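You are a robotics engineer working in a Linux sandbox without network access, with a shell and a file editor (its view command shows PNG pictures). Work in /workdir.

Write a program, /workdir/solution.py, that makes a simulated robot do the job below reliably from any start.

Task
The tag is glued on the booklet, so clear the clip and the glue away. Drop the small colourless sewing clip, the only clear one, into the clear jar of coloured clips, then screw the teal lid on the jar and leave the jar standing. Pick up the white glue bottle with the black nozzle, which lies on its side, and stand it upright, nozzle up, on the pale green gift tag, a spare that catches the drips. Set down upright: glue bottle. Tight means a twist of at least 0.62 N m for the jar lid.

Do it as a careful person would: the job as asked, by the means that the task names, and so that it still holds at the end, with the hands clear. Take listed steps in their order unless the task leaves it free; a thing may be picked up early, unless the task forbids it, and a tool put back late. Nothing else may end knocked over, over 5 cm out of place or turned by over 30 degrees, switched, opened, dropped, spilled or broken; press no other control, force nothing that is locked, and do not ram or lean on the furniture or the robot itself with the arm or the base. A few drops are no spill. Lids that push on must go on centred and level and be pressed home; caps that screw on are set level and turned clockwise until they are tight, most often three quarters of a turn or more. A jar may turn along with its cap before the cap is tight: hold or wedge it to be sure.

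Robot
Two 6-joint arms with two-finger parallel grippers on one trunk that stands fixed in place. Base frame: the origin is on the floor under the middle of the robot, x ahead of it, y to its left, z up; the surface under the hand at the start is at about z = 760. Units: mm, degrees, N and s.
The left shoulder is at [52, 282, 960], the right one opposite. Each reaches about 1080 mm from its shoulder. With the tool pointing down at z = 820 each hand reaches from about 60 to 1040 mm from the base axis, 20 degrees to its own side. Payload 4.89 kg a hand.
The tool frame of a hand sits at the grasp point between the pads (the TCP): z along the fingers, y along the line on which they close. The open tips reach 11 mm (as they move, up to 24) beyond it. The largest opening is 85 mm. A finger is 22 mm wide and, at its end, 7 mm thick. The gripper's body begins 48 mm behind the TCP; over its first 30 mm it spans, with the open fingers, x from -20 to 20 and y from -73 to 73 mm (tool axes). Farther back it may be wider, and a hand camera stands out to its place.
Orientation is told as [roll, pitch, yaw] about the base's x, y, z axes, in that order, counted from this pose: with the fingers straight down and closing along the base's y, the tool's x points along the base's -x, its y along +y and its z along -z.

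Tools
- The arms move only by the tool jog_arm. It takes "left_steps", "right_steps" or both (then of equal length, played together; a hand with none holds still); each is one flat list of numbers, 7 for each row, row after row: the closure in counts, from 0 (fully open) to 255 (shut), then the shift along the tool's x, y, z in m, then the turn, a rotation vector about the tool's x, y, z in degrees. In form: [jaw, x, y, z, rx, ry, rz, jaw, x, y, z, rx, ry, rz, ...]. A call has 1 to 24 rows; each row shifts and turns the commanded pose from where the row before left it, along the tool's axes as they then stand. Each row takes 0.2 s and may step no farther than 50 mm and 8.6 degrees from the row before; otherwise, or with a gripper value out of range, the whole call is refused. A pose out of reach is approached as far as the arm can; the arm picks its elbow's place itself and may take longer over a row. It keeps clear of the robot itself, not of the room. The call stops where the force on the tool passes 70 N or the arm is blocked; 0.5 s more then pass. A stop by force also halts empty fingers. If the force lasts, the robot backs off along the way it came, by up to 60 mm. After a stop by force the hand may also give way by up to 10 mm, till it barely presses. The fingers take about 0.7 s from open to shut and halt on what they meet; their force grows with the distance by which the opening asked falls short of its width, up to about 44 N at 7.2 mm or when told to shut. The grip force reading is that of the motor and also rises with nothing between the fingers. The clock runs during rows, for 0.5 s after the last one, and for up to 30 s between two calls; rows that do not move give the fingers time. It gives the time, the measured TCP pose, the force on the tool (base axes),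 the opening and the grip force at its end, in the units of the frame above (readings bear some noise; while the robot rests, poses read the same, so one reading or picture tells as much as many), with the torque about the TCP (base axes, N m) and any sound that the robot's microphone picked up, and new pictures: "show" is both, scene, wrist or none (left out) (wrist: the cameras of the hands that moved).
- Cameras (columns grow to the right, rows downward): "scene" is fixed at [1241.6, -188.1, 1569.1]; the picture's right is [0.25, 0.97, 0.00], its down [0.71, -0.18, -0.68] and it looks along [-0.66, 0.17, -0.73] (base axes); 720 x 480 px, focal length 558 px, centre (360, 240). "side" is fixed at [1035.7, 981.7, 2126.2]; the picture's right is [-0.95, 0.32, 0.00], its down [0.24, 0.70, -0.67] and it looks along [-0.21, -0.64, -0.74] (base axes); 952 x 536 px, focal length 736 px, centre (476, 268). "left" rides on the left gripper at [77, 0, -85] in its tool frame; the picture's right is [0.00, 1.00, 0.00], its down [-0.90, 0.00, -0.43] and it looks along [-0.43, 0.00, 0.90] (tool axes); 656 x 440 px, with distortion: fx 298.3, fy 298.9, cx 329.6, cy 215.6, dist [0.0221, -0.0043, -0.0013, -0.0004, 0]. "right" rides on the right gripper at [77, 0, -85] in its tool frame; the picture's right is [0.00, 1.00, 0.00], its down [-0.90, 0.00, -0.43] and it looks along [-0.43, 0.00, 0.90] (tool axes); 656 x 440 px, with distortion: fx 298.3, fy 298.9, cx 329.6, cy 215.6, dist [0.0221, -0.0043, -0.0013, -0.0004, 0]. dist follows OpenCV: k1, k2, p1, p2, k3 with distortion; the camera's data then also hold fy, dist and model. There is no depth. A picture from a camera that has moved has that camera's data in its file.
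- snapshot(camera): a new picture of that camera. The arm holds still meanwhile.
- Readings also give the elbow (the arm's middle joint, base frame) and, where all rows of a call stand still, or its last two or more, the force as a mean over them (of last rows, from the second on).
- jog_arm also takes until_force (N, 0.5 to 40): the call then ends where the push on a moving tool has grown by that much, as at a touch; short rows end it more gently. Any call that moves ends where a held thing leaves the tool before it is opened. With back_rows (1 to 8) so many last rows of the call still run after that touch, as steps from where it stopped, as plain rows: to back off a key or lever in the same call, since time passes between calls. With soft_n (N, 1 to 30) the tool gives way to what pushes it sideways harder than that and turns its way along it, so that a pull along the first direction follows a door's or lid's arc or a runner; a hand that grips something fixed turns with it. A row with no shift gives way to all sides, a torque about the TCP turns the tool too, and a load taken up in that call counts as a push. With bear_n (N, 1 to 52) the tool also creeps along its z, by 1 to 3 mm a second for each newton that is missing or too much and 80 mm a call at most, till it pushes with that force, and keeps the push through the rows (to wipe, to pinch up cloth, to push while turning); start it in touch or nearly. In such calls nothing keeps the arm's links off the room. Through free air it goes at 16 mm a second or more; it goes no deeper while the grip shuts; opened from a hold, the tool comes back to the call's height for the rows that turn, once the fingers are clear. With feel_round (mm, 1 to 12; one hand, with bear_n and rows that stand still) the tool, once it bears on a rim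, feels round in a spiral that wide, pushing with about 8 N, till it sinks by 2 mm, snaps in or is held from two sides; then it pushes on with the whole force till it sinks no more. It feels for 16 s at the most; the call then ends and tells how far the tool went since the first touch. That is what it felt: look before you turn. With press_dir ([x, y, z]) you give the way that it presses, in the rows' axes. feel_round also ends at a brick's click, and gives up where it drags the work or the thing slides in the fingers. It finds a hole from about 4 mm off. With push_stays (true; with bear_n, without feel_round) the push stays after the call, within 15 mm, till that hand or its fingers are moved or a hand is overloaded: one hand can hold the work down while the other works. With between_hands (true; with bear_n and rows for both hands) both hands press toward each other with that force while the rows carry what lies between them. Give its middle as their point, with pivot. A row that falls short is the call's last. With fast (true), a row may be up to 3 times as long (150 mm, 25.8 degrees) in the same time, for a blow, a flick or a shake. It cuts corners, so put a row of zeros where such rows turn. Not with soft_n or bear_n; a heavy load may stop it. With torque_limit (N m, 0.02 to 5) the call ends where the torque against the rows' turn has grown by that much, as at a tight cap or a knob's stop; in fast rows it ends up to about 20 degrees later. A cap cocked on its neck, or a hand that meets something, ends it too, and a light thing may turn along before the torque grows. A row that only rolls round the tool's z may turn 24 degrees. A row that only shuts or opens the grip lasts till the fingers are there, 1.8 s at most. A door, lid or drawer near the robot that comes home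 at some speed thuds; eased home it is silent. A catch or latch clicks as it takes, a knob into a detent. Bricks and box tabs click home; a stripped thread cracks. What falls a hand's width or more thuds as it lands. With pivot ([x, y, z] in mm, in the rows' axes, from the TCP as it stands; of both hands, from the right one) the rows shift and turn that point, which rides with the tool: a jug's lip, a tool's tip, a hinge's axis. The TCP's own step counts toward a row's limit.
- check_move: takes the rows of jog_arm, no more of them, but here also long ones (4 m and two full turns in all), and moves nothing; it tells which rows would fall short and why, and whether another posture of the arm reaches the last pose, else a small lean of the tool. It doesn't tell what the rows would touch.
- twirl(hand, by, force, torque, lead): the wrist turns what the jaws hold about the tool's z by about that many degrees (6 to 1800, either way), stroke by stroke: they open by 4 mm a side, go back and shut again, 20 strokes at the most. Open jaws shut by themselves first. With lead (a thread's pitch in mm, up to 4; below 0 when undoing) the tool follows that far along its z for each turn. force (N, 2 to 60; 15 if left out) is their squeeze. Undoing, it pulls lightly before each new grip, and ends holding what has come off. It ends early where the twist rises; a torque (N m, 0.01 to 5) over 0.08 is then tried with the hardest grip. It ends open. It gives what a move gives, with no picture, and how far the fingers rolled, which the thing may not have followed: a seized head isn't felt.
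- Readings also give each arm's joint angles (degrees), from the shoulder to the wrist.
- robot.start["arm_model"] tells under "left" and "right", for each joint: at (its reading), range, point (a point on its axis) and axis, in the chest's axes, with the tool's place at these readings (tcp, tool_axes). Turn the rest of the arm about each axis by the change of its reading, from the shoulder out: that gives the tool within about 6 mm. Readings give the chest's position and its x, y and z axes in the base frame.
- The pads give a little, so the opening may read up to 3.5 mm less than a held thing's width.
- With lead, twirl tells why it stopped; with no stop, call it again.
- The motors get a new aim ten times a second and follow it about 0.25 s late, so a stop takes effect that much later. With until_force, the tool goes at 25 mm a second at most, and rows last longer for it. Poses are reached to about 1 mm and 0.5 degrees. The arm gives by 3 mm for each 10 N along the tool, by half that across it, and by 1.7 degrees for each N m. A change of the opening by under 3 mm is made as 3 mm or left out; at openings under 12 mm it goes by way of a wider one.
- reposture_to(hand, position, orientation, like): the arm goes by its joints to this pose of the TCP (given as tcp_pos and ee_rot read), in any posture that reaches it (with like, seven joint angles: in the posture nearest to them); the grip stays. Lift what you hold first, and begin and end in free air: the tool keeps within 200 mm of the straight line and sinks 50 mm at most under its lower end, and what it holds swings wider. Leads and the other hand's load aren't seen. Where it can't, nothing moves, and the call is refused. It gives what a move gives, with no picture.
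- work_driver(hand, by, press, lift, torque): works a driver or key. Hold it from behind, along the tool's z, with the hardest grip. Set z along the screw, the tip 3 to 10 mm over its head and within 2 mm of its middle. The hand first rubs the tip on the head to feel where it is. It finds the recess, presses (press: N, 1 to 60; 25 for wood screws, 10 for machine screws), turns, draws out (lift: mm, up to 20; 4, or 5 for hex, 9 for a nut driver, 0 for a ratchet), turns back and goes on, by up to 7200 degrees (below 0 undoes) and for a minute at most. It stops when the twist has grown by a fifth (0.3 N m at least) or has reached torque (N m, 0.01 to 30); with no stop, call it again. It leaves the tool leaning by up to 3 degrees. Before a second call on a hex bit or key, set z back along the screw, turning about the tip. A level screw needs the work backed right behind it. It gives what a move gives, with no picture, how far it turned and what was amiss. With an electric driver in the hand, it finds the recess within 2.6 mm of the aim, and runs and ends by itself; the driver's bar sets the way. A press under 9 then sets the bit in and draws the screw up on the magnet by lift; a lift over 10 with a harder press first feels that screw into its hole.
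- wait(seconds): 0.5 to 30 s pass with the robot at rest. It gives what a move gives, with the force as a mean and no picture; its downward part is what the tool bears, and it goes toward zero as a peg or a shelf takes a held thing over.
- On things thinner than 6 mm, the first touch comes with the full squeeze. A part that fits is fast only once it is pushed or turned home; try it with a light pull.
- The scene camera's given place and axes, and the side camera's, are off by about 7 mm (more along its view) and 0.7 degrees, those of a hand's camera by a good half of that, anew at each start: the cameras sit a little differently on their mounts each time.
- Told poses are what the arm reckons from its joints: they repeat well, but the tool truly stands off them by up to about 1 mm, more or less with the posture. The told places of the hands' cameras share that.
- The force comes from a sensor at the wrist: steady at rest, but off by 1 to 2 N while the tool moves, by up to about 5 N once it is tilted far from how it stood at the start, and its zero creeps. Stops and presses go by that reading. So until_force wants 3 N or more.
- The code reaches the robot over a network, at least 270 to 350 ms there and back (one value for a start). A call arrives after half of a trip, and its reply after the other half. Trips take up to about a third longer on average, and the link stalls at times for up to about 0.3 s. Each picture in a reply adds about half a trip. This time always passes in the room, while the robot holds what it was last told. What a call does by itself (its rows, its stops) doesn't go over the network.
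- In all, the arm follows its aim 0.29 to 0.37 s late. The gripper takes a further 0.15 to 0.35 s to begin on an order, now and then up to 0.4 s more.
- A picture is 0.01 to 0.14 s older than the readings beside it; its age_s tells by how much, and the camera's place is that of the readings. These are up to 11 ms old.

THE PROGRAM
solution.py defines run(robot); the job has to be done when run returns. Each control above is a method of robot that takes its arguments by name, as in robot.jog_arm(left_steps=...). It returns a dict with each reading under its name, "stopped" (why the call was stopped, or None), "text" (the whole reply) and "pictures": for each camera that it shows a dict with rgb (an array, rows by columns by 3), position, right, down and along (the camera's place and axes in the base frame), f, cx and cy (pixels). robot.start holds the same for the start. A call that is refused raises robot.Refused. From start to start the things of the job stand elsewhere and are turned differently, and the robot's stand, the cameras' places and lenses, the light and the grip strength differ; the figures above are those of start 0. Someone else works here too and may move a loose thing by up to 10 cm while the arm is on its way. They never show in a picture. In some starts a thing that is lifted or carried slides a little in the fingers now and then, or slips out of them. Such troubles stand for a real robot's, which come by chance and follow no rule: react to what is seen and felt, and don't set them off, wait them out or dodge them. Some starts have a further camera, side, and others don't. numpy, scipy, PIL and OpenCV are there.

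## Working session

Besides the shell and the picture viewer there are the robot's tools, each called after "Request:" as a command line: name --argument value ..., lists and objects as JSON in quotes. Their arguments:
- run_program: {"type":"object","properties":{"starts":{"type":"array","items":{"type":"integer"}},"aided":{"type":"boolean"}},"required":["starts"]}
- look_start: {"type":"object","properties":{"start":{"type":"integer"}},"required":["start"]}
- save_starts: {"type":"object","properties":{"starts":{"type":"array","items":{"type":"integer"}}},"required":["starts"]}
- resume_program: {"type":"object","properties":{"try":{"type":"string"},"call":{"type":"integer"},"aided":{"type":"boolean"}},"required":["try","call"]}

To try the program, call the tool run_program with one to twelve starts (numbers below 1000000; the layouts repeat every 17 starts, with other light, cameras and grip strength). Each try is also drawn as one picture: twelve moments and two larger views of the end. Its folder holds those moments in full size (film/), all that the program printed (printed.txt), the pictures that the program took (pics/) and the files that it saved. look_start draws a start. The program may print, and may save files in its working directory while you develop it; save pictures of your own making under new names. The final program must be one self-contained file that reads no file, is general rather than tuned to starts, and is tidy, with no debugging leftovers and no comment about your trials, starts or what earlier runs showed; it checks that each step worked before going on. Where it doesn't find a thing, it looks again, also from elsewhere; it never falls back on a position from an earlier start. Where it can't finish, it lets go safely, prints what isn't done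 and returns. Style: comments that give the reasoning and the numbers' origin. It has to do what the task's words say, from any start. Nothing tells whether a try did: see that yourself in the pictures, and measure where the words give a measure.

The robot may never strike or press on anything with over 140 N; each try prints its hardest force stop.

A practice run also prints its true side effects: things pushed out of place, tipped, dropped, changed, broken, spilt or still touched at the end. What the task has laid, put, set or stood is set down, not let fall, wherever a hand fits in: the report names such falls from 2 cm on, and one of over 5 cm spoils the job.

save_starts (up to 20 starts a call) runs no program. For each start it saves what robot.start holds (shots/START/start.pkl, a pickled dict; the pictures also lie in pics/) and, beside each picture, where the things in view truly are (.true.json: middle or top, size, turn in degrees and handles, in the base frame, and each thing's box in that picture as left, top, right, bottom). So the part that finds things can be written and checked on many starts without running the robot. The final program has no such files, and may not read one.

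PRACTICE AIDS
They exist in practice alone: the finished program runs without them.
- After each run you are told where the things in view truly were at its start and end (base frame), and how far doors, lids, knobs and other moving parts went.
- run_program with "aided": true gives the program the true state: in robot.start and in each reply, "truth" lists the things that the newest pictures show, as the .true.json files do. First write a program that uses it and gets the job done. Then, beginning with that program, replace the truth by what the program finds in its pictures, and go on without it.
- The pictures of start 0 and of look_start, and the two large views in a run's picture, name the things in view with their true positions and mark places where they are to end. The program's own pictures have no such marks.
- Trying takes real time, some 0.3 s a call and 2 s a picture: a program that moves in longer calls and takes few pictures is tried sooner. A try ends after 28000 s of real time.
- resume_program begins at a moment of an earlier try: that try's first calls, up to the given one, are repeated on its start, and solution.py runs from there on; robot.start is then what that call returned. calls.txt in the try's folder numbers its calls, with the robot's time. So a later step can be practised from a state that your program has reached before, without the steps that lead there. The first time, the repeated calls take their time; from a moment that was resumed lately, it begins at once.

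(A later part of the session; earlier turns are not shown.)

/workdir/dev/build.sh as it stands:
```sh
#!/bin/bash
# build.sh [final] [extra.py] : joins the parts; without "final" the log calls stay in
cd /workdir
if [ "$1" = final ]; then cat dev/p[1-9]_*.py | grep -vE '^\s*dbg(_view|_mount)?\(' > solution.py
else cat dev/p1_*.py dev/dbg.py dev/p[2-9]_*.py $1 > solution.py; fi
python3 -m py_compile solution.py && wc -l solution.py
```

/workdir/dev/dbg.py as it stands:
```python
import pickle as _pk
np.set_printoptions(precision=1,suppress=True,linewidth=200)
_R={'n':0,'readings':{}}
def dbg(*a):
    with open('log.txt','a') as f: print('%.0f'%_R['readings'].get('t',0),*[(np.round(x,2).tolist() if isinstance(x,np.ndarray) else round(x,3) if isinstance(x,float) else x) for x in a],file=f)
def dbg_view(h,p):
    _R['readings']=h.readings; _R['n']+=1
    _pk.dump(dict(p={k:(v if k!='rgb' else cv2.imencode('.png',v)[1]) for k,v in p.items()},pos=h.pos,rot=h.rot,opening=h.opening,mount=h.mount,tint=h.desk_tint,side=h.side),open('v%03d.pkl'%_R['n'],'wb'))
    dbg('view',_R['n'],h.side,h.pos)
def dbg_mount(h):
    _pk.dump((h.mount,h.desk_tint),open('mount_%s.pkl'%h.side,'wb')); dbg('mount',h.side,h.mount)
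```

```bash
cd /workdir && dev/build.sh final && awk 'length>120' solution.py | head; grep -n -i "dbg\|truth\|open(" solution.py | head; wc solution.py; cp solution.py dev/final_ctx7c.py; diff dev/final_ctx7b.py dev/final_ctx7c.py
```

```text
1690 solution.py
929:def in_the_open(place):
1096:        clips = [clip for clip in clips if clip[0] < misfit and in_the_open(clip[1])]
 1690 11564 88946 solution.py
445a446,450
> def closed(mask, diameter):
>     """The mask without its gaps narrower than the diameter."""
>     return cv2.morphologyEx(mask.astype(np.uint8), cv2.MORPH_CLOSE, disc(diameter))
> 
> 
584c589
<     reds = cv2.morphologyEx(((plan.red > 0.3) & plan.seen).astype(np.uint8), cv2.MORPH_CLOSE, disc(7))
---
>     reds = closed((plan.red > 0.3) & plan.seen, 7)
611a617
>     colourless = (np.abs(plan.red + 0.11) < 0.09) & (np.abs(plan.blue) < 0.08)
613,614c619,622
<     for level in (0.15, 0.3, 0.5, 0.7):         # from a clip on the desk to one on the black mat
<         for blob, outline in blobs((lighter > level) & plan.seen, 130 / plan.cell ** 2, 600 / plan.cell ** 2):
---
>     # The levels run from a clip on the desk to one among the black mat's figures. Its spring can show as a dark band.
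>     for level, band in itertools.product((0.15, 0.3, 0.5, 0.7, 0.9), (0, 3)):
>         mask = closed((lighter > level) & plan.seen, band / plan.cell)
>         for blob, outline in blobs(mask, 130 / plan.cell ** 2, 600 / plan.cell ** 2):
618,621c626,632
<             red, blue = plan.red[inside], plan.blue[inside]
<             colourless = np.mean((np.abs(red + 0.11) < 0.09) & (np.abs(blue) < 0.08))
<             contrast = np.median(plan.light[inside]) - plan.light[around]
<             if colourless < 0.8 or not plan.seen[around].all() or np.mean(contrast > 0.15) < 0.6:
---
>             red, blue, light = (np.median(image[inside]) for image in (plan.red, plan.blue, plan.light))
>             darker = np.mean(plan.light[around] < light - 0.15)
>             if colourless[inside].mean() < 0.8 or not plan.seen[around].all() or darker < 0.6:
>                 continue
>             # A gap in the print on the bottle's label is such a bar too, but half of what is near it is as white.
>             near = (np.linalg.norm(plan.points - place, axis=-1) < 30) & plan.seen & ~inside
>             if np.mean(colourless[near] & (plan.light[near] > light - 0.3)) > 0.4:
629c640
<                                      (fill - shape[1]) / 0.1, (np.median(red) + 0.11) / 0.04, np.median(blue) / 0.05])
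---
>                                      (fill - shape[1]) / 0.1, (red + 0.11) / 0.04, blue / 0.05])
683,684c694
<     white = cv2.morphologyEx(white.astype(np.uint8), cv2.MORPH_CLOSE, disc(3))
<     return [outline for _, outline in blobs(opened(white, 7), 700)]
---
>     return [outline for _, outline in blobs(opened(closed(white, 3), 7), 700)]
830c840
<         """Four views of the arm's half of the desk. The first survey also calibrates the camera.
---
>         """Five views of the arm's half of the desk. The first survey also calibrates the camera.
832c842,843
<         The first view takes in the desk's near strip; the others show the mat with the hand turned three ways.
---
>         The first view takes in the desk's near strip, and the next three the mat with the hand turned three ways.
>         They have the middle of the mat at their edges or behind the fingers, so the last is aimed at that.
845c856
<         return views
---
>         return views + [self.look_at(np.array([950.0, 50.0 * self.outward, DESK]), 340, over)]
```

```bash
cd /workdir && sed -n 1,440p solution.py
```

```text
"""Drops the clear clip into the jar, screws the lid on, and stands the glue bottle on the green tag.

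Everything is found with the two hand cameras, which are first calibrated on the cutting mat's print. Things may be
moved or may slip at any time, so each place is confirmed from close by just before it is used, and each grasp by the
fingers' opening. A step that goes wrong raises Trouble; the hands then set down what they hold, draw clear, and the
step begins again with a fresh look.

The bottle lies too far out to be stood in one go: it is laid on bare desk first and taken anew from there.
"""
import contextlib
import itertools

import cv2
import numpy as np
from scipy import ndimage
from scipy.optimize import least_squares
from scipy.spatial.transform import Rotation

# Lengths are in mm, angles in degrees, forces in N, twists in N m; places are in the base frame.
DESK = 760.0                    # the desk top, as the task gives it
MAT = DESK + 2.0                # the cutting mat is 2 mm thick
UP = np.array([0.0, 0.0, 1.0])


class Trouble(Exception):
    """A step did not work; the message says what was seen or felt."""


def unit(v):
    return np.asarray(v, float) / np.linalg.norm(v)


def heading(degrees):
    """The level direction at this angle from the base's x."""
    return np.array([np.cos(np.radians(degrees)), np.sin(np.radians(degrees)), 0.0])


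def azimuth(v):
    return float(np.degrees(np.arctan2(v[1], v[0])))


def at(place, z):
    """The point at height z over a place."""
    return np.array([place[0], place[1], z], float)


def apart(a, b):
    """Distance of two places as seen from above."""
    return float(np.hypot(a[0] - b[0], a[1] - b[1]))


def upright(axis):
    return axis[2] > 0.7


def turn(axis, degrees):
    return cv2.Rodrigues(np.radians(degrees) * np.asarray(axis, float))[0]


def tool_axes(z, x):
    """Tool orientation with the fingers along z and the camera on the side of x."""
    z = unit(z)
    x = unit(x - z * np.dot(x, z))
    return np.column_stack([x, np.cross(z, x), z])


def pointing_down(yaw=0.0):
    return tool_axes(-UP, -heading(yaw))


def rotation_between(a, b):
    """Rotation vector in degrees, in the axes of a, that turns a into b."""
    return np.degrees(Rotation.from_matrix(a.T @ b).as_rotvec())


# ---------------------------------------------------------------------------------------------
# The arms

# The fingers swing on links, so the tips reach farther past the TCP as they close. Measured by
# touching the desk: closure in counts, the opening it gives, and the tips' reach.
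CLOSURES = [255, 230, 200, 150, 100, 50, 0]
OPENINGS = [0.0, 8.7, 18.3, 35.1, 52.5, 68.4, 85.2]
TIP_REACH = [24.1, 24.6, 24.5, 23.3, 20.7, 17.0, 11.0]
WIDE_OPEN = OPENINGS[-1]
ROW_SHIFT, ROW_TURN, ROWS_PER_CALL = 45.0, 8.0, 24      # just within what jog_arm allows


def tip_reach(opening):
    return float(np.interp(opening, OPENINGS, TIP_REACH))


class Arm:
    """One arm: its readings, its kinematic model and its moves."""

    def __init__(self, robot, readings, side):
        self.robot, self.readings, self.side = robot, readings, side
        self.outward = 1.0 if side == "left" else -1.0
        self.closure = 0
        model = robot.start["arm_model"][side]
        chest_axes = np.array(robot.start["chest axes"], float).T
        chest = np.array(robot.start["chest position"], float)
        self.used = [i for i, axis in enumerate(model["axis"]) if np.linalg.norm(axis) > 0.5]
        self.home = np.array(model["at"], float)[self.used]
        self.limits = np.array(model["range"], float)[self.used]
        self.points = np.array(model["point"], float)[self.used] @ chest_axes.T + chest
        self.axes = [unit(chest_axes @ model["axis"][i]) for i in self.used]
        self.home_pos = chest_axes @ model["tcp"] + chest
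        self.home_rot = Rotation.from_matrix(chest_axes @ np.array(model["tool_axes"]).T).as_matrix()

    def read(self, name):
        return np.array(self.readings[f"{self.side}_{name}"], float)

    @property
    def pos(self):
        return self.read("tcp_pos")

    @property
    def rot(self):
        return Rotation.from_euler("xyz", self.read("ee_rot"), degrees=True).as_matrix() @ pointing_down()

    @property
    def joints(self):
        return self.read("joint angles")[self.used]

    @property
    def opening(self):
        return float(self.read("opening"))

    def forward(self, joints):
        """Tool position and orientation, and each joint's point and axis, at these angles."""
        rot, shift, points, axes = np.eye(3), np.zeros(3), [], []
        for point, axis, angle in zip(self.points, self.axes, joints - self.home):
            points.append(rot @ point + shift)
            axes.append(rot @ axis)
            step = turn(axis, angle)
            shift = shift + rot @ (point - step @ point)
            rot = rot @ step
        return rot @ self.home_pos + shift, rot @ self.home_rot, np.array(points), np.array(axes)

    def solve(self, pos, rot, seed=None):
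        """Joint angles for a pose, with the elbow up as it is at first, or None where it is out of easy reach.

        With a seed the hand's roll is followed on from there; without, it may go either way round.
        """
        joints = np.array(self.home if seed is None else seed, float)
        if seed is None:
            joints[5] += rotation_between(self.home_rot, tool_axes(-UP, rot[:, 0] - rot[:, 2] * rot[2, 0]))[2] \
                * np.sign(self.axes[5] @ self.home_rot[:, 2])
        for _ in range(40):
            p, r, points, axes = self.forward(joints)
            error = np.r_[pos - p, 300 * Rotation.from_matrix(rot @ r.T).as_rotvec()]    # 300 mm a radian
            if np.linalg.norm(error) < 0.2:
                break
            jacobian = np.vstack([np.cross(axes, p - points).T, 300 * axes.T])
            step = np.linalg.solve(jacobian.T @ jacobian + 25 * np.eye(6), jacobian.T @ error)
            joints += np.degrees(step) * min(1.0, 0.3 / np.abs(step).max())
            joints[:5] = np.clip(joints[:5], self.limits[:5, 0], self.limits[:5, 1])
        else:
            return None
        if seed is None:
            joints[5] = (joints[5] + 180) % 360 - 180
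        # Stay off the stops, the stretched elbow and the straight wrist, where small moves swing the arm.
        within = np.all(joints > self.limits[:, 0] + 4) and np.all(joints < self.limits[:, 1] - 4)
        easy = joints[2] > 16 and 14 < joints[4] < 166
        # The wrist's housings are 60 mm in radius and must pass over things 30 mm high.
        return joints if within and easy and points[3:5, 2].min() > DESK + 100 else None

    def reaches(self, *poses):
        """Whether the arm can come to the first pose and go on from it through the others."""
        joints = None
        for pose in poses:
            joints = self.solve(*pose, seed=joints)
            if joints is None:
                return False
        return True

    def jog(self, rows, **options):
        """Plays rows of [shift in mm, turn in degrees]; returns why it stopped early, or None."""
        for i in range(0, len(rows), ROWS_PER_CALL):
            flat = []
            for row in rows[i:i + ROWS_PER_CALL]:
                flat += [self.closure, *(float(v) / 1000 for v in row[:3]), *(float(v) for v in row[3:])]
            try:
                self.readings.update(self.robot.jog_arm(**{f"{self.side}_steps": flat}, **options))
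            except self.robot.Refused as refusal:
                raise Trouble(f"a move of the {self.side} arm was refused ({refusal})") from refusal
            if self.readings["stopped"]:
                return self.readings["stopped"]
        return None

    def rows_through(self, poses, step):
        """Rows from the present pose through these poses, straight from each to the next."""
        rows, pos, rot = [], self.pos, self.rot
        for next_pos, next_rot in poses:
            shift, spin = next_pos - pos, rotation_between(rot, next_rot)
            count = int(max(1, np.ceil(np.linalg.norm(shift) / step), np.ceil(np.linalg.norm(spin) / ROW_TURN)))
            for _ in range(count):
                rows.append([*(rot.T @ shift / count), *(spin / count)])
                rot = rot @ turn(spin / count, 1.0)
            pos = next_pos
        return rows

    def follow(self, poses, step):
        # Rows count from the commanded pose, which may be a degree off the measured one; after a long way that leaves
        # some mm to make up. But first the arm gets time to arrive, or the correction would overshoot.
        for way, allowed in ((poses, 4.0), ([], 4.0), (poses[-1:], 4.0), ([], 6.0)):
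            stopped = self.jog(self.rows_through(way, step) or [[0] * 6] * 2)
            if stopped:
                raise Trouble(f"the {self.side} arm was {stopped}")
            if np.linalg.norm(self.pos - poses[-1][0]) < allowed:
                return
        raise Trouble(f"the {self.side} arm fell short of {np.round(poses[-1][0])}")

    def move(self, pos, rot=None, step=25.0):
        """A straight move; step is its speed in mm a row."""
        self.follow([(np.asarray(pos, float), self.rot if rot is None else rot)], step)

    def feel(self, pos, rot=None, force=4.0, step=3.0):
        """A slow straight move that ends at a touch; tells whether it touched."""
        pose = (np.asarray(pos, float), self.rot if rot is None else rot)
        return self.jog(self.rows_through([pose], step), until_force=force) is not None

    def swing(self, pos, rot, step=ROW_SHIFT):
        """A move through free air. The TCP goes straight; the tool turns as it would with the joints
        moving evenly, which takes it round the way that the joints' ranges allow."""
        goal = self.solve(pos, rot)
        if goal is None:
            raise Trouble(f"the {self.side} arm cannot reach {np.round(pos)}")
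        start, start_pos = self.joints, self.pos
        count = int(max(1, np.ceil(np.abs(goal - start).max() / 7), np.ceil(np.linalg.norm(pos - start_pos) / step)))
        poses = []
        for part in np.arange(1, count) / count:
            joints = start + (goal - start) * part
            turned = self.forward(joints)[1]
            poses.append((self.drawn_in(start_pos + (pos - start_pos) * part, turned, joints), turned))
        self.follow(poses + [(np.asarray(pos, float), rot)], ROW_SHIFT)

    def drawn_in(self, pos, rot, seed=None):
        """The position itself, or one a little nearer the shoulder where the arm is too short for it."""
        inwards = heading(azimuth(self.points[0] - pos))
        points = (pos + by * inwards for by in range(0, 160, 10))
        return next((point for point in points if self.solve(point, rot, seed) is not None), pos)

    def rise(self, over, step=25.0):
        if self.pos[2] < over - 3:
            self.move(self.drawn_in(at(self.pos, over), self.rot, self.joints), step=step)

    def travel(self, pos, rot, over, step=ROW_SHIFT):
        """Up to the height `over`, across, and down to the pose."""
        self.rise(over, step)
        if pos[2] < over:
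            self.swing(self.drawn_in(at(pos, over), rot), rot, step)
            self.move(pos, rot, step=min(step, 25.0))
        else:
            self.swing(pos, rot, step)

    def set_opening(self, opening):
        self.closure = int(round(np.interp(opening, OPENINGS, CLOSURES)))
        self.jog([[0] * 6])

    def park(self, over):
        """To the arm's own side, and so high that the other arm can reach across underneath."""
        self.travel(np.array([440.0, 480.0 * self.outward, DESK + 400]), pointing_down(), over)


# ---------------------------------------------------------------------------------------------
# Pictures

class View:
    """A hand camera's picture and the pose that it was taken from."""

    def __init__(self, picture, hand_pos, hand_rot, opening, mount):
        # Ratios of the colours don't change with the exposure, which swings widely from view to view.
        logs = np.log(cv2.GaussianBlur(np.asarray(picture["rgb"], np.float32), (0, 0), 0.7) + 4)
        self.red, self.blue = logs[..., 0] - logs[..., 1], logs[..., 2] - logs[..., 1]
        self.light = np.ascontiguousarray(logs[..., 1])
        self.lens = np.array([[picture["f"], 0, picture["cx"]],
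                              [0, picture.get("fy", picture["f"]), picture["cy"]], [0, 0, 1]], float)
        self.distortion = np.array(picture.get("dist", [0] * 5), float)
        self.hand_pos, self.hand_rot = hand_pos, hand_rot
        self.mount_at(mount)
        self.clear = np.ones(self.light.shape, np.uint8)
        self.hide_hand(opening)

    def mount_at(self, mount):
        """The mount is the camera's place and its rotation vector, both in the tool frame."""
        self.pos = self.hand_pos + self.hand_rot @ mount[:3]
        self.rot = self.hand_rot @ turn(mount[3:], 1.0)

    def balance(self, desk_tint):
        """Counts colours from the desk's, which takes out the cast of the light and the camera."""
        self.red -= desk_tint[0]
        self.blue -= desk_tint[1]

    def pixels(self, points):
        """Column and row of each point; far outside the picture for points that the lens doesn't take in."""
        local = (np.asarray(points, float) - self.pos) @ self.rot
        depth = np.maximum(local[..., 2], 1.0)
        x, y = np.clip(local[..., 0] / depth, -1.8, 1.8), np.clip(local[..., 1] / depth, -1.8, 1.8)
        k1, k2, p1, p2, k3 = self.distortion
        r2 = x * x + y * y
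        radial = 1 + r2 * (k1 + r2 * (k2 + r2 * k3))
        x, y = (x * radial + 2 * p1 * x * y + p2 * (r2 + 2 * x * x),
                y * radial + p1 * (r2 + 2 * y * y) + 2 * p2 * x * y)
        return np.stack([x, y], -1) * self.lens.diagonal()[:2] + self.lens[:2, 2]

    def on_level(self, pixels, z):
        """Where the rays through these pixels meet the level z."""
        flat = cv2.undistortPoints(np.asarray(pixels, float).reshape(-1, 1, 2), self.lens, self.distortion)[:, 0]
        rays = np.column_stack([flat, np.ones(len(flat))]) @ self.rot.T
        return self.pos + rays * ((z - self.pos[2]) / rays[:, 2:])

    def hide(self, points):
        """Takes what a convex body hides off the mask of clear pixels."""
        cv2.fillConvexPoly(self.clear, cv2.convexHull(self.pixels(points).astype(np.int32)), 0)

    def hide_hand(self, opening):
        """Masks the palm and each finger, from tip to knuckle."""
        inner, tip = opening / 2 - 3, tip_reach(opening) + 3
        parts = [[(x, y, -48) for x in (-24, 24) for y in (-75, 75)]]
        for side in (-1, 1):
            parts.append([(x, side * y, z) for x in (-14, 14) for y in (inner, inner + 14) for z in (tip, tip - 45)])
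            parts.append([(x, side * y, z) for x in (-22, 22)
                          for y, z in ((inner - 4, tip - 40), (inner + 28, tip - 40), (80, -30), (80, -60), (5, -60))])
        for part in parts:
            self.hide(self.hand_pos + np.array(part) @ self.hand_rot.T)

    def sample(self, points):
        """Red, blue and light at a two-dimensional array of points, and which of them are in sight."""
        where = self.pixels(points).astype(np.float32)
        red, blue, light, clear = (cv2.remap(image, where, None, cv2.INTER_LINEAR)
                                   for image in (self.red, self.blue, self.light, self.clear * 255))
        return red, blue, light, clear == 255


class Plan:
    """A square of a level as a view shows it, redrawn from straight above with `cell` mm to the pixel.

    Rows run along the base's x and columns along its y. What lies in that level has its true size.
    """

    def __init__(self, view, middle, half, z, cell=1.0):
        self.view, self.z, self.cell = view, z, cell
        self.corner = np.asarray(middle[:2], float) - half
        rows, columns = np.mgrid[:int(2 * half / cell) + 1, :int(2 * half / cell) + 1]
        self.points = self.place(np.stack([columns, rows], -1))
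        self.red, self.blue, self.light, self.seen = view.sample(self.points)

    def place(self, pixels):
        flat = self.corner + self.cell * np.asarray(pixels, float)[..., ::-1]
        return np.concatenate([flat, np.full(flat.shape[:-1] + (1,), self.z)], -1)


def find_mount(views, told):
    """A camera's true mount, from views of the mat with the hand turned different ways.

    The told mount is off by some 4 mm, too much for a clip 10 mm wide or a lid with under 1 mm of play.
    With the true one all views put each mark of the mat's print in the same place.
    """
    mount = told
    for search in (26, 5):      # mm: first twice the worst error, then only what is left of it
        for view in views:
            view.mount_at(mount)
        plans = [Plan(view, (880.0, 0.0), 260, MAT) for view in views]
        pairs = [(a.view, b.view, *common_marks(a, b, search)) for a, b in itertools.combinations(plans, 2)]
        pairs = [pair for pair in pairs if len(pair[2])]
        if len(pairs) < 2:
            raise Trouble("the views have too little in common to check the camera's mount")

        def misses(candidate):
            for view in views:
                view.mount_at(candidate)
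            apart_by = [(a.on_level(in_a, MAT) - b.on_level(in_b, MAT))[:, :2].ravel() for a, b, in_a, in_b in pairs]
            return np.r_[np.concatenate(apart_by), (candidate - told) / [8, 8, 8, 0.8, 0.8, 0.8]]

        for tolerance in (4.0, 1.0, 0.3):       # marks on things that stand above the mat drop out
            mount = least_squares(misses, mount, loss="cauchy", f_scale=tolerance).x
    if np.sum(np.abs(misses(mount)) < 0.6) < 60:
        raise Trouble("the views do not agree on the camera's mount")
    return mount


def common_marks(a, b, search):
    """Pixels, in the views of the two plans, of patches that both show; a patch counts only if it is unlike
    its surroundings, which rules out the bare grid."""
    half = 16
    grey_a, grey_b = (cv2.GaussianBlur(plan.light - 4.5, (0, 0), 0.8) for plan in (a, b))
    both = ndimage.minimum_filter(a.seen & b.seen, 2 * half + 9, mode="constant")
    edge = half + search
    both[:edge], both[-edge:], both[:, :edge], both[:, -edge:] = False, False, False, False
    corners = cv2.goodFeaturesToTrack(grey_a, 150, 0.01, 12, mask=both.astype(np.uint8), blockSize=11)
    in_a, in_b = [], []
    for x, y in [] if corners is None else corners[:, 0].astype(int):
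        likeness = cv2.matchTemplate(grey_b[y - edge:y + edge + 1, x - edge:x + edge + 1],
                                     grey_a[y - half:y + half + 1, x - half:x + half + 1], cv2.TM_CCOEFF_NORMED)
        _, best, _, (i, j) = cv2.minMaxLoc(likeness)
        if best < 0.8 or not (0 < i < 2 * search and 0 < j < 2 * search):
            continue
        shift = [i - search + vertex(likeness[j, i - 1:i + 2]), j - search + vertex(likeness[j - 1:j + 2, i])]
        likeness[max(j - 4, 0):j + 5, max(i - 4, 0):i + 5] = 0
        if likeness.max() < best - 0.05:
            in_a.append(a.view.pixels(a.place((x, y))))
            in_b.append(b.view.pixels(b.place(np.add((x, y), shift))))
    return in_a, in_b


def vertex(three):
    """Offset from the middle one of three values to the top of the parabola through them."""
    return float(0.5 * (three[0] - three[2]) / min(three[0] - 2 * three[1] + three[2], -1e-9))


# ---------------------------------------------------------------------------------------------
# The things
#
# Sizes and colours were measured in the hand cameras' pictures. `red` and `blue` are the logs of
# R/G and B/G, less the desk's: white is (-0.18, 0), the pale green tag (-0.24, -0.09), the teal lid
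# (-0.9, 0.1), the clear clip (-0.11, 0), pink paper (0.09, 0.04), the yellow tag (-0.07, -0.29).
# `light` is the log of G; against the desk the mat is -0.5, the clip 0.5 and white 1.0.

WORK_MIDDLE, WORK_HALF = (800.0, 0.0), 480.0        # the part of the desk that the hands can reach
CLIP_LENGTH, CLIP_WIDTH = 27.0, 10.0
CLIP_FLAT = CLIP_WIDTH, 0.88                        # its width from above, and the share of that box that it fills
CLIP_ON_SIDE = 12.0, 0.6                            # a wedge
WORST_MISFIT = 3.5                                  # in units of each measure's usual scatter
JAR_RADIUS, JAR_HEIGHT = 29.0, 66.0
JAR_GLINTS = [(46.5, 28.5, 90), (54.2, 21.8, 180)]  # height, radius, and arc either side of the camera
LID_RADIUS, LID_HEIGHT = 26.0, 12.0
LID_PROFILE = [(0.0, 24.8), (10.3, 25.4), (12.7, 24.2)]      # height and radius, fitted to its silhouettes
BOTTLE_RADIUS, BOTTLE_LENGTH = 19.5, 150.0
BODY_PROFILE = [(0.0, 17.0), (2.5, BOTTLE_RADIUS), (101.0, BOTTLE_RADIUS), (106.0, 17.5), (109.5, 13.0)]
BODY_MIDDLE = 55.0                                  # from the base
CAP_PROFILE = [(110.0, 14.0), (125.0, 14.0)]
LYING_LEVEL = 781.0                                 # of the bottle's axis: 1 mm more on the mat, 1 mm less off it


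def disc(diameter):
    return cv2.getStructuringElement(cv2.MORPH_ELLIPSE, (int(diameter) | 1,) * 2)


def opened(image, diameter):
```

```bash
cd /workdir && sed -n 441,900p solution.py
```

```text
    """The image without its bright features narrower than the diameter."""
    kind = np.uint8 if image.dtype == bool else np.float32
    return cv2.morphologyEx(image.astype(kind), cv2.MORPH_OPEN, disc(diameter))


def closed(mask, diameter):
    """The mask without its gaps narrower than the diameter."""
    return cv2.morphologyEx(mask.astype(np.uint8), cv2.MORPH_CLOSE, disc(diameter))


def blobs(mask, least, most=np.inf):
    """The connected parts of a mask with an area within these bounds, holes filled."""
    outlines, _ = cv2.findContours(mask.astype(np.uint8), cv2.RETR_EXTERNAL, cv2.CHAIN_APPROX_NONE)
    for outline in outlines:
        if least <= cv2.contourArea(outline) <= most:
            yield cv2.drawContours(np.zeros(mask.shape, np.uint8), [outline], -1, 1, -1), outline[:, 0]


def box_of(plan, outline):
    """Middle, length, width and azimuth of the smallest rectangle round an outline in a plan."""
    corners = plan.place(cv2.boxPoints(cv2.minAreaRect(outline)))
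    short, long = sorted((corners[1] - corners[0], corners[2] - corners[1]), key=np.linalg.norm)
    return corners.mean(0), np.linalg.norm(long) + plan.cell, np.linalg.norm(short) + plan.cell, azimuth(long)


def lathed(profile, foot, axis):
    """Points on a round body, given as (height, radius) pairs."""
    across = unit(np.cross(axis, [0.3, 0.5, 0.8] if abs(axis[2]) < 0.4 else [1.0, 0.0, 0.0]))
    angles = np.radians(np.arange(0, 360, 10))[:, None]
    ring = np.cos(angles) * across + np.sin(angles) * np.cross(axis, across)
    return np.vstack([foot + height * axis + radius * ring for height, radius in profile])


def silhouette(view, points):
    """The corners of a convex body's outline in the picture."""
    pixels = view.pixels(points)
    return pixels[cv2.convexHull(pixels.astype(np.float32), returnPoints=False)[:, 0]]


def outside(corners, pixels):
    """How far each pixel lies outside a silhouette; below zero within it."""
    sides = np.roll(corners, -1, 0) - corners
    normals = sides[:, ::-1] * (1, -1) / np.maximum(np.linalg.norm(sides, axis=1), 1e-9)[:, None]
    return (pixels @ normals.T - np.sum(corners * normals, 1)).max(1)


def fit_outline(view, outline, profile, pose, guess, leeway, cover=None):
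    """Places a round convex body so that its silhouette runs along an outline in the picture.

    pose(values) gives its foot and axis; leeway is how far each value is expected to lie from the guess; cover is
    the profile of a part in front. Returns the pose and the share of its visible edge that the outline bears out.
    """
    free = cv2.erode(view.clear, disc(7), borderValue=0)
    edge = outline[free[outline[:, 1], outline[:, 0]] > 0].astype(float)
    values = guess = np.asarray(guess, float)
    if len(edge) < 30:
        return pose(guess), 0.0

    def corners(part, candidate):
        return silhouette(view, lathed(part, *pose(candidate)))

    def misses(candidate):
        off = outside(corners(profile, candidate), edge)
        if cover:
            off = np.maximum(off, -outside(corners(cover, candidate), edge))
        return np.r_[off + 1.0, (candidate - guess) / leeway]       # an outline's pixels lie just inside

    for tolerance in (8.0, 1.5):
        values = least_squares(misses, values, loss="cauchy", f_scale=tolerance, max_nfev=40).x
    drawn = cv2.polylines(np.zeros_like(free), [np.round(corners(profile, values)).astype(np.int32)], True, 1) & free
    if cover:
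        cv2.fillConvexPoly(drawn, np.round(corners(cover, values)).astype(np.int32), 0)
    far_from_edge = np.ones_like(free)
    far_from_edge[outline[:, 1], outline[:, 0]] = 0
    distances = cv2.distanceTransform(far_from_edge, cv2.DIST_L2, 3)[drawn > 0]
    allowed = max(2.0, 1.5 * view.lens[0, 0] / np.linalg.norm(pose(values)[0] - view.pos))      # 1.5 mm
    return pose(values), float(np.mean(distances <= allowed)) if len(distances) >= 30 else 0.0


def in_sight(view, points):
    """The share of these points that the view shows."""
    return float(view.sample(points[None])[3].mean())


def teal_outlines(view):
    """Outlines of the teal things, less the notches where a lamp's reflection dulls the colour."""
    teal = (view.red < -0.3) & (view.blue > view.red + 0.25) & (view.blue < 0.25) & (view.clear > 0)
    outlines = [outline for _, outline in blobs(opened(teal, 3), 250)]
    return [outline[outside(cv2.convexHull(outline)[:, 0], outline) > -1.5] for outline in outlines]


def find_lid(view, foot=DESK):
    """The middle of the lid's lower edge, if it lies level at that height, or None."""
    found = []
    for outline in teal_outlines(view):
        guess = view.on_level(outline, foot + LID_HEIGHT / 2)
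        if not 40 < np.ptp(guess[:, :2], axis=0).max() < 85:
            continue
        pose, share = fit_outline(view, outline, LID_PROFILE, lambda v: (at(v, foot), UP), guess.mean(0)[:2], 20.0)
        if share > 0.6 and in_sight(view, lathed(LID_PROFILE, *pose)) > 0.7:
            found.append((share, pose[0]))
    return max(found, key=lambda item: item[0])[1] if found else None


def find_lid_near(view, foot, axis):
    """Foot and axis of the lid at the fingers, or None. It is expected in about the given pose, but may have
    slid along the pads or tipped between them."""
    expected = silhouette(view, lathed(LID_PROFILE, foot, axis))
    outlines = [outline for outline in teal_outlines(view) if outside(expected, outline.mean(0)[None]) < 0]
    if not outlines:
        return None

    def pose(values):
        return foot + values[:3], turn(view.hand_rot[:, 1], values[3]) @ axis

    found, share = fit_outline(view, np.vstack(outlines), LID_PROFILE, pose, np.zeros(4), 5.0)
    return found if share > 0.6 else None


def glint_strength(view, middles):
    """For each supposed place of the jar, how well the two thin bright rings show that its glass makes where
    it bends: round the shoulder, on the camera's side only, and round the foot of the neck."""
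    total, count = 0.0, 0
    facing = azimuth(view.pos - middles.mean(0))
    for height, radius, arc in JAR_GLINTS:
        ring = np.array([heading(facing + angle) for angle in range(-arc, arc, 5)])
        samples = [view.sample(middles[:, None] + height * UP + r * ring) for r in (radius - 2, radius, radius + 2)]
        within, on, beyond = (sample[2] for sample in samples)
        seen = samples[0][3] & samples[2][3]
        total = total + np.sum(np.clip(on - np.maximum(within, beyond), -0.05, 0.15) * seen, 1)
        count += len(ring)
    return total / count


def jar_near(view, place, reach):
    """The best place for the jar within reach of a place, and how strongly its rings show there."""
    for half, step in ((reach, 1.0), (1.0, 0.2)):
        steps = np.arange(-half, half + step / 2, step)
        middles = place + np.array([(x, y, 0.0) for x in steps for y in steps])
        strengths = glint_strength(view, middles)
        place = middles[np.argmax(strengths)]
    return place, float(strengths.max())


def find_jar(view, last=None):
    """The middle of the open jar's foot, or None: the rings round a small patch of strong reds. Glare can wash
    the reds out, so the place where it was last seen is tried too."""
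    plan = Plan(view, WORK_MIDDLE, WORK_HALF, DESK + 14, 2.0)
    reds = closed((plan.red > 0.3) & plan.seen, 7)
    guesses = [box_of(plan, outline)[0] for _, outline in blobs(reds, 25, 500)] + ([] if last is None else [last])
    found = [jar_near(view, at(guess, DESK), 16) for guess in guesses]
    place, strength = max(found, key=lambda item: item[1], default=(None, 0.0))
    return place if strength > 0.03 else None


def light_spots(plan):
    """How much lighter than all round them things of the clip's width are. Thinner things, like the mat's lines and
    figures, are taken out first."""
    solid = opened(plan.light, 5 / plan.cell)
    return solid - opened(solid, 21 / plan.cell)


def is_new(place, earlier_views):
    """Whether most of these views had no light spot within 10 mm of a place."""
    plans = [Plan(view, place, 35, MAT + 4) for view in earlier_views]
    spots = [light_spots(plan)[25:46, 25:46].max() for plan in plans if plan.seen[20:51, 20:51].all()]
    return not spots or np.median(spots) < 0.3


def find_clips(view, middle, half, shape):
    """What might be the clear clip, the likeliest first, as (misfit, place, azimuth of its length).

    It shows as a solid colourless bar, lighter than all round it.
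    """
    plan = Plan(view, middle, half, MAT + 4, 1.0 if half > 150 else 0.5)
    lighter = light_spots(plan)
    colourless = (np.abs(plan.red + 0.11) < 0.09) & (np.abs(plan.blue) < 0.08)
    found = []
    # The levels run from a clip on the desk to one among the black mat's figures. Its spring can show as a dark band.
    for level, band in itertools.product((0.15, 0.3, 0.5, 0.7, 0.9), (0, 3)):
        mask = closed((lighter > level) & plan.seen, band / plan.cell)
        for blob, outline in blobs(mask, 130 / plan.cell ** 2, 600 / plan.cell ** 2):
            place, length, width, direction = box_of(plan, outline)
            inside = blob > 0
            around = (cv2.dilate(blob, disc(10 / plan.cell)) > 0) & (cv2.dilate(blob, disc(4 / plan.cell)) == 0)
            red, blue, light = (np.median(image[inside]) for image in (plan.red, plan.blue, plan.light))
            darker = np.mean(plan.light[around] < light - 0.15)
            if colourless[inside].mean() < 0.8 or not plan.seen[around].all() or darker < 0.6:
                continue
            # A gap in the print on the bottle's label is such a bar too, but half of what is near it is as white.
            near = (np.linalg.norm(plan.points - place, axis=-1) < 30) & plan.seen & ~inside
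            if np.mean(colourless[near] & (plan.light[near] > light - 0.3)) > 0.4:
                continue
            # The jaw stands up to 12 mm high, so the clip looks longer or wider when seen at a slant.
            slant = (place - view.pos)[:2] / (view.pos[2] - MAT)
            extra_length, extra_width = (7 * abs(slant @ heading(direction + a)[:2]) for a in (0, 90))
            fill = inside.sum() * plan.cell ** 2 / (length * width)
            misfit = np.linalg.norm([(length - CLIP_LENGTH - extra_length) / (3 + extra_length / 2),
                                     (width - shape[0] - extra_width) / (2 + extra_width / 2),
                                     (fill - shape[1]) / 0.1, (red + 0.11) / 0.04, blue / 0.05])
            if misfit < WORST_MISFIT:
                found.append((float(misfit), place, direction))
    return distinct(found)


def distinct(clips, doubt=lambda clip: clip[0]):
    """The least doubtful of each group of clips that are in the same place, in that order."""
    clips = sorted(clips, key=doubt)
    return [clip for i, clip in enumerate(clips) if all(apart(clip[1], other[1]) > 12 for other in clips[:i])]


def likeliest_clips(sightings):
    """The few places where most views agree on a clip; a chance likeness seldom holds from another side."""
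    def doubt(clip):
        return sum(other[0] - WORST_MISFIT for other in sightings if apart(other[1], clip[1]) < 8) + clip[0]

    return distinct(sightings, doubt)[:4]


def tag_green(red, blue, light):
    """Where these colours are the tag's. Overexposed, it comes out white."""
    return (red < -0.14) & (blue > -0.22) & (blue < np.where(light > np.log(250), 0.05, -0.035))


def find_tag(view):
    """The middle of the pale green tag, 63 by 55 mm, or None; of several, the greenest."""
    plan = Plan(view, WORK_MIDDLE, WORK_HALF, DESK, 1.5)
    green = opened(tag_green(plan.red, plan.blue, plan.light) & plan.seen, 3)
    found = []
    for blob, outline in blobs(green, 2300 / plan.cell ** 2, 4000 / plan.cell ** 2):
        place, length, width, _ = box_of(plan, outline)
        if abs(length - 64) < 6 and abs(width - 56) < 6:
            found.append((-np.median(plan.blue[blob > 0]), place))
    return max(found, key=lambda item: item[0])[1] if found else None


def on_tag(view, base):
    """Whether the bottle standing here is on the middle of the tag: green shows round its foot, but no farther
    out than the tag's corners would reach."""
    hide_bottle(view, base, UP)
    red, blue, light, seen = view.sample(np.array([lathed([(0.0, radius)], base, UP) for radius in (25.0, 46.0)]))
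    near, far = np.sum(tag_green(red, blue, light) & seen, 1) / np.maximum(seen.sum(1), 8)
    return near > 0.7 and far < 0.15


def white_outlines(view):
    """Outlines of the large white things. The label's letters may notch them, which the fit bears."""
    # The bottle's flanks take on the colours of the room; the green tag lacks both red and blue.
    white = (view.red < -0.08) & (view.red > -0.4) & (view.blue > -0.12) & (view.blue < 0.12) & (view.clear > 0)
    white &= (view.red > -0.17) | (view.blue > -0.06) | (view.light > np.log(250))
    if white.sum() < 500:
        return []
    white &= view.light > np.percentile(view.light[white], 95) - 0.7
    return [outline for _, outline in blobs(opened(closed(white, 3), 7), 700)]


def cap_darkness(view, base, axis):
    """How much darker than the body the picture is where the cap of a bottle in this pose would be."""
    across = unit(np.cross(view.pos - base, axis))
    facing = np.cross(axis, across)
    cap, body = (view.sample(np.array([[base + along * axis + 10 * facing + aside * across for aside in (-7, 0, 7)]
                                       for along in heights]))
                 for heights in ((114, 117, 120), range(10, 101, 10)))
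    if not cap[3].all() or body[3].mean() < 0.6:
        return 0.0
    return float(np.percentile(body[2][body[3]], 70) - np.percentile(cap[2], 30))       # both have glints and print


def cap_sharpness(view, base, axis):
    """How sharp an outline the cap of a lying bottle shows: about 0.3 on the desk and 0.15 on the black mat. The soft
    shadow beyond the base can be as dark, but stays under 0.1. Zero unless both ends are in sight."""
    if in_sight(view, base + np.array([[-16], [-6], [115], [125]]) * axis) < 1:
        return 0.0
    (low, radius), (high, _) = CAP_PROFILE
    across = unit(np.cross(view.pos - base, axis))
    far_half = np.cross(across, axis) * np.sign((view.pos - base) @ axis - high)
    angles, heights = np.radians(np.linspace(-50, 50, 7))[:, None], np.linspace(low + 4, high - 2, 7)[:, None]
    edges = np.array([heights * axis - radius * across, heights * axis + radius * across,
                      high * axis + radius * (np.sin(angles) * across + np.cos(angles) * far_half)])
    outwards = np.array([-across, across, axis])[:, None]
    shifts = np.array([along * axis + aside * across for along in range(-5, 6) for aside in range(-3, 4)])
    inner, outer = (view.sample(base + shifts[:, None] + (edges + by * outwards).reshape(-1, 3)) for by in (-1.5, 1.5))
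    return float(np.mean(np.clip(outer[2] - inner[2], -0.3, 0.3) * (inner[3] & outer[3]), 1).max())


def find_bottle(view):
    """The middle of the bottle's base and the direction of its nozzle, lying or standing, or None."""
    def lying(values):
        return at(values, LYING_LEVEL) - BODY_MIDDLE * heading(values[2]), heading(values[2])

    def standing(values):
        return at(values, DESK), UP

    found = []
    for outline in white_outlines(view):
        flat = view.on_level(outline, LYING_LEVEL)[:, :2]
        length = np.linalg.svd(flat - flat.mean(0), full_matrices=False)[2][0]
        candidates = [(standing, view.on_level(outline, DESK + 65)[:, :2].mean(0), CAP_PROFILE)]
        if 85 < np.ptp(flat @ length) < 190:
            candidates += [(lying, [*(flat.min(0) + flat.max(0)) / 2, azimuth(way * length)], None) for way in (1, -1)]
        for attitude, guess, cover in candidates:
            pose, share = fit_outline(view, outline, BODY_PROFILE, attitude, guess, 20.0, cover)
            darkness = cap_darkness(view, *pose)
            # A standing bottle's cap shows against its own shoulder, so its darkness says enough.
            sharpness = 0.15 if attitude is standing else cap_sharpness(view, *pose)
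            foot_seen = in_sight(view, lathed(BODY_PROFILE[:1], *pose))
            if share > 0.6 and darkness > 1.0 and sharpness > 0.08 and foot_seen > 0.7:
                found.append((share + darkness / 2 + 4 * sharpness, pose))
    return max(found, key=lambda item: item[0])[1] if found else None


def body_middle(base, axis):
    return base + BODY_MIDDLE * axis


def hide_bottle(view, base, axis):
    """Masks the bottle with 2 mm to spare; it mirrors the tag's green."""
    view.hide(lathed([(-1.0, BOTTLE_RADIUS + 2), (CAP_PROFILE[-1][0], BOTTLE_RADIUS + 2)], base, axis))


def lies_at(view, base, axis):
    """Whether the bottle lies within 7 mm of this pose just below the hand. That is judged by the end of its white
    body that is on the camera's side, since the hand shades the rest."""
    end, outwards = (106.0, axis) if axis @ view.hand_rot[:, 0] > 0 else (1.5, -axis)
    crest = np.array([base + end * axis + BOTTLE_RADIUS * turn(axis, angle) @ UP for angle in (-15, 0, 15)])
    red, blue, light, _ = view.sample(np.array([crest - 7 * outwards, crest + 7 * outwards]))
    contrast = light[0] - light[1] + 2 * np.hypot(red[0] - red[1], blue[0] - blue[1])
    return np.all(red[0] < -0.05) and np.all(contrast > 0.35)


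def find_upright_bottle(view, base, axis):
    """Base and axis of an upright bottle close in front of the hand, or None.

    It is in the hand's shadow there and no lighter than the desk, so its two straight sides are sought as edges.
    How far apart they show tells how near it is at each height, and so how it leans.
    """
    across = view.hand_rot[:, 1]
    ahead = np.cross(axis, across)
    heights = np.arange(6.0, 96.0, 2.0)[:, None]
    best = np.zeros(3)
    for spans, steps in (((4, 12, 14), (0.5, 1.0, 1.0)), ((0.5, 1, 1), (0.25, 0.25, 0.25))):
        ranges = (np.arange(-span, span + step / 2, step) for span, step in zip(spans, steps))
        candidates = best + np.array(list(itertools.product(*ranges)))
        aside, nearer, lean = candidates.T[..., None, None]
        middles = base + heights * axis + aside * across + (nearer + np.radians(lean) * (heights - 40)) * ahead
        sight = middles - view.pos
        sight -= (sight @ axis)[..., None] * axis
        distance = np.linalg.norm(sight, axis=-1, keepdims=True)
        to_side = np.cross(axis, sight) / np.sqrt(distance ** 2 - BOTTLE_RADIUS ** 2)
        strengths = []
        for side in (-1, 1):
            inner, outer = (view.sample(middles + side * (BOTTLE_RADIUS + by) * to_side) for by in (-0.7, 0.7))
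            step = np.abs(inner[2] - outer[2]) + 2 * np.abs(inner[0] - outer[0])
            seen = outer[3] & outer[3][len(candidates) // 2]
            strengths.append(np.sum(np.sqrt(step) * seen, 1) / np.maximum(seen.sum(1), 12))
        best = candidates[np.argmax(strengths[0] + strengths[1])]
    if min(strengths[0].max(), strengths[1].max()) < 0.35:
        return None
    aside, nearer, lean = best
    return base + aside * across + (nearer - 40 * np.radians(lean)) * ahead, unit(axis + np.radians(lean) * ahead)


def bare_desk(view):
    """A function that gives, for points, the distance to the nearest spot that isn't seen to be bare desk."""
    plan = Plan(view, WORK_MIDDLE, WORK_HALF, DESK, 4.0)
    red, blue, light = (cv2.medianBlur(image, 3) for image in (plan.red, plan.blue, plan.light))
    bare = (np.abs(red) < 0.08) & (np.abs(blue) < 0.1) & plan.seen
    if bare.any():
        bare &= np.abs(light - np.median(light[bare])) < 0.35
    room = ndimage.distance_transform_edt(np.pad(bare, 1))[1:-1, 1:-1] * plan.cell
    return lambda points: ndimage.map_coordinates(room, ((points[:, :2] - plan.corner) / plan.cell).T, order=1)


# ---------------------------------------------------------------------------------------------
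# The hands

SAFE = DESK + 135           # TCP height at which the fingertips, and a lid in them, clear the jar by 40 mm


class Hand(Arm):
    """An arm with its camera, and what its fingers hold."""

    def __init__(self, robot, readings, side):
        super().__init__(robot, readings, side)
        told = robot.start["pictures"][side]
        axes = np.column_stack([told["right"], told["down"], told["along"]])
        self.mount = np.r_[self.rot.T @ (told["position"] - self.pos), rotation_between(self.rot, axes)]
        self.desk_tint = None
        self.taken_at = None        # the pose in which the held thing last rested on something

    def look(self):
        self.readings.update(self.robot.wait(seconds=0.5))      # the arm settles, so the pose fits the picture
        picture = self.robot.snapshot(camera=self.side)["pictures"][self.side]
        view = View(picture, self.pos, self.rot, self.opening, self.mount)
        if self.desk_tint is not None:
            view.balance(self.desk_tint)
        return view

    def survey(self, over):
        """Five views of the arm's half of the desk. The first survey also calibrates the camera.

        The first view takes in the desk's near strip, and the next three the mat with the hand turned three ways.
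        They have the middle of the mat at their edges or behind the fingers, so the last is aimed at that.
        """
        self.set_opening(WIDE_OPEN)
        views = []
        for x, y, height, yaw in ((620, 200, 260, 0), (830, 160, 190, 0), (840, 150, 200, -90), (780, 60, 200, 90)):
            self.travel(np.array([x, y * self.outward, DESK + height]), pointing_down(yaw * self.outward), over)
            views.append(self.look())
        if self.desk_tint is None:
            self.mount = find_mount(views, self.mount)
            strip = Plan(views[0], (680.0, 200.0 * self.outward), 100, DESK, 2.0)       # mostly bare desk
            self.desk_tint = np.median(strip.red[strip.seen]), np.median(strip.blue[strip.seen])
            for view in views:
                view.balance(self.desk_tint)
        return views + [self.look_at(np.array([950.0, 50.0 * self.outward, DESK]), 340, over)]

    def viewpoint(self, point, distance, yaws):
        """A pose within reach from which the camera has the point well above the fingers in its picture."""
        sight = unit([-0.21, 0.0, 1.0])         # 12 degrees off the fingers' direction: about row 145 of 440
        outwards = heading(azimuth(point - self.points[0]))
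        for lean, yaw in itertools.product((0, 15, 30, 45), yaws):
            rot = turn(np.cross(outwards, UP), lean) @ pointing_down(yaw)
            pos = point - rot @ (self.mount[:3] + distance * sight)
            if self.solve(pos, rot) is not None:
                return pos, rot
        return None

    def look_at(self, point, distance, over, yaws=(0, -45, 45, -90, 90)):
        pose = self.viewpoint(point, distance, yaws)
        if pose is None:
            raise Trouble(f"the {self.side} camera cannot get a view of {np.round(point)}")
        self.travel(*pose, over)
        return self.look()

    def grasp(self, what, least, most):
        """Shuts the fingers; the opening tells whether the thing is between them."""
        self.set_opening(0)
        self.taken_at = self.pos, self.rot
        if not least <= self.opening <= most:
            raise Trouble(f"the fingers shut to {self.opening:.0f} mm, which is not the {what}")

    def holds(self):
        return self.taken_at is not None and self.opening > 3

    def release(self, opening):
        self.set_opening(opening)
        self.taken_at = None

    def back_off(self, distance):
        self.move(self.pos - distance * self.rot[:, 2], step=15.0)

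    def set_down(self, pos, rot, play):
        """Lowers what is held till it rests: within `play` of this pose, or sooner if it has slid in the fingers."""
        near = pos + (play + 2) * UP
        self.move(at(pos, max(self.pos[2], near[2])), rot, step=12.0)
        # A thing that hangs askew lands on one end first, and takes more than a touch to be laid flat.
        touched = self.feel(near, rot, force=10.0) or self.feel(pos - play * UP, rot)
        if not touched or not self.holds():
            raise Trouble("nothing was felt to take the weight")
```

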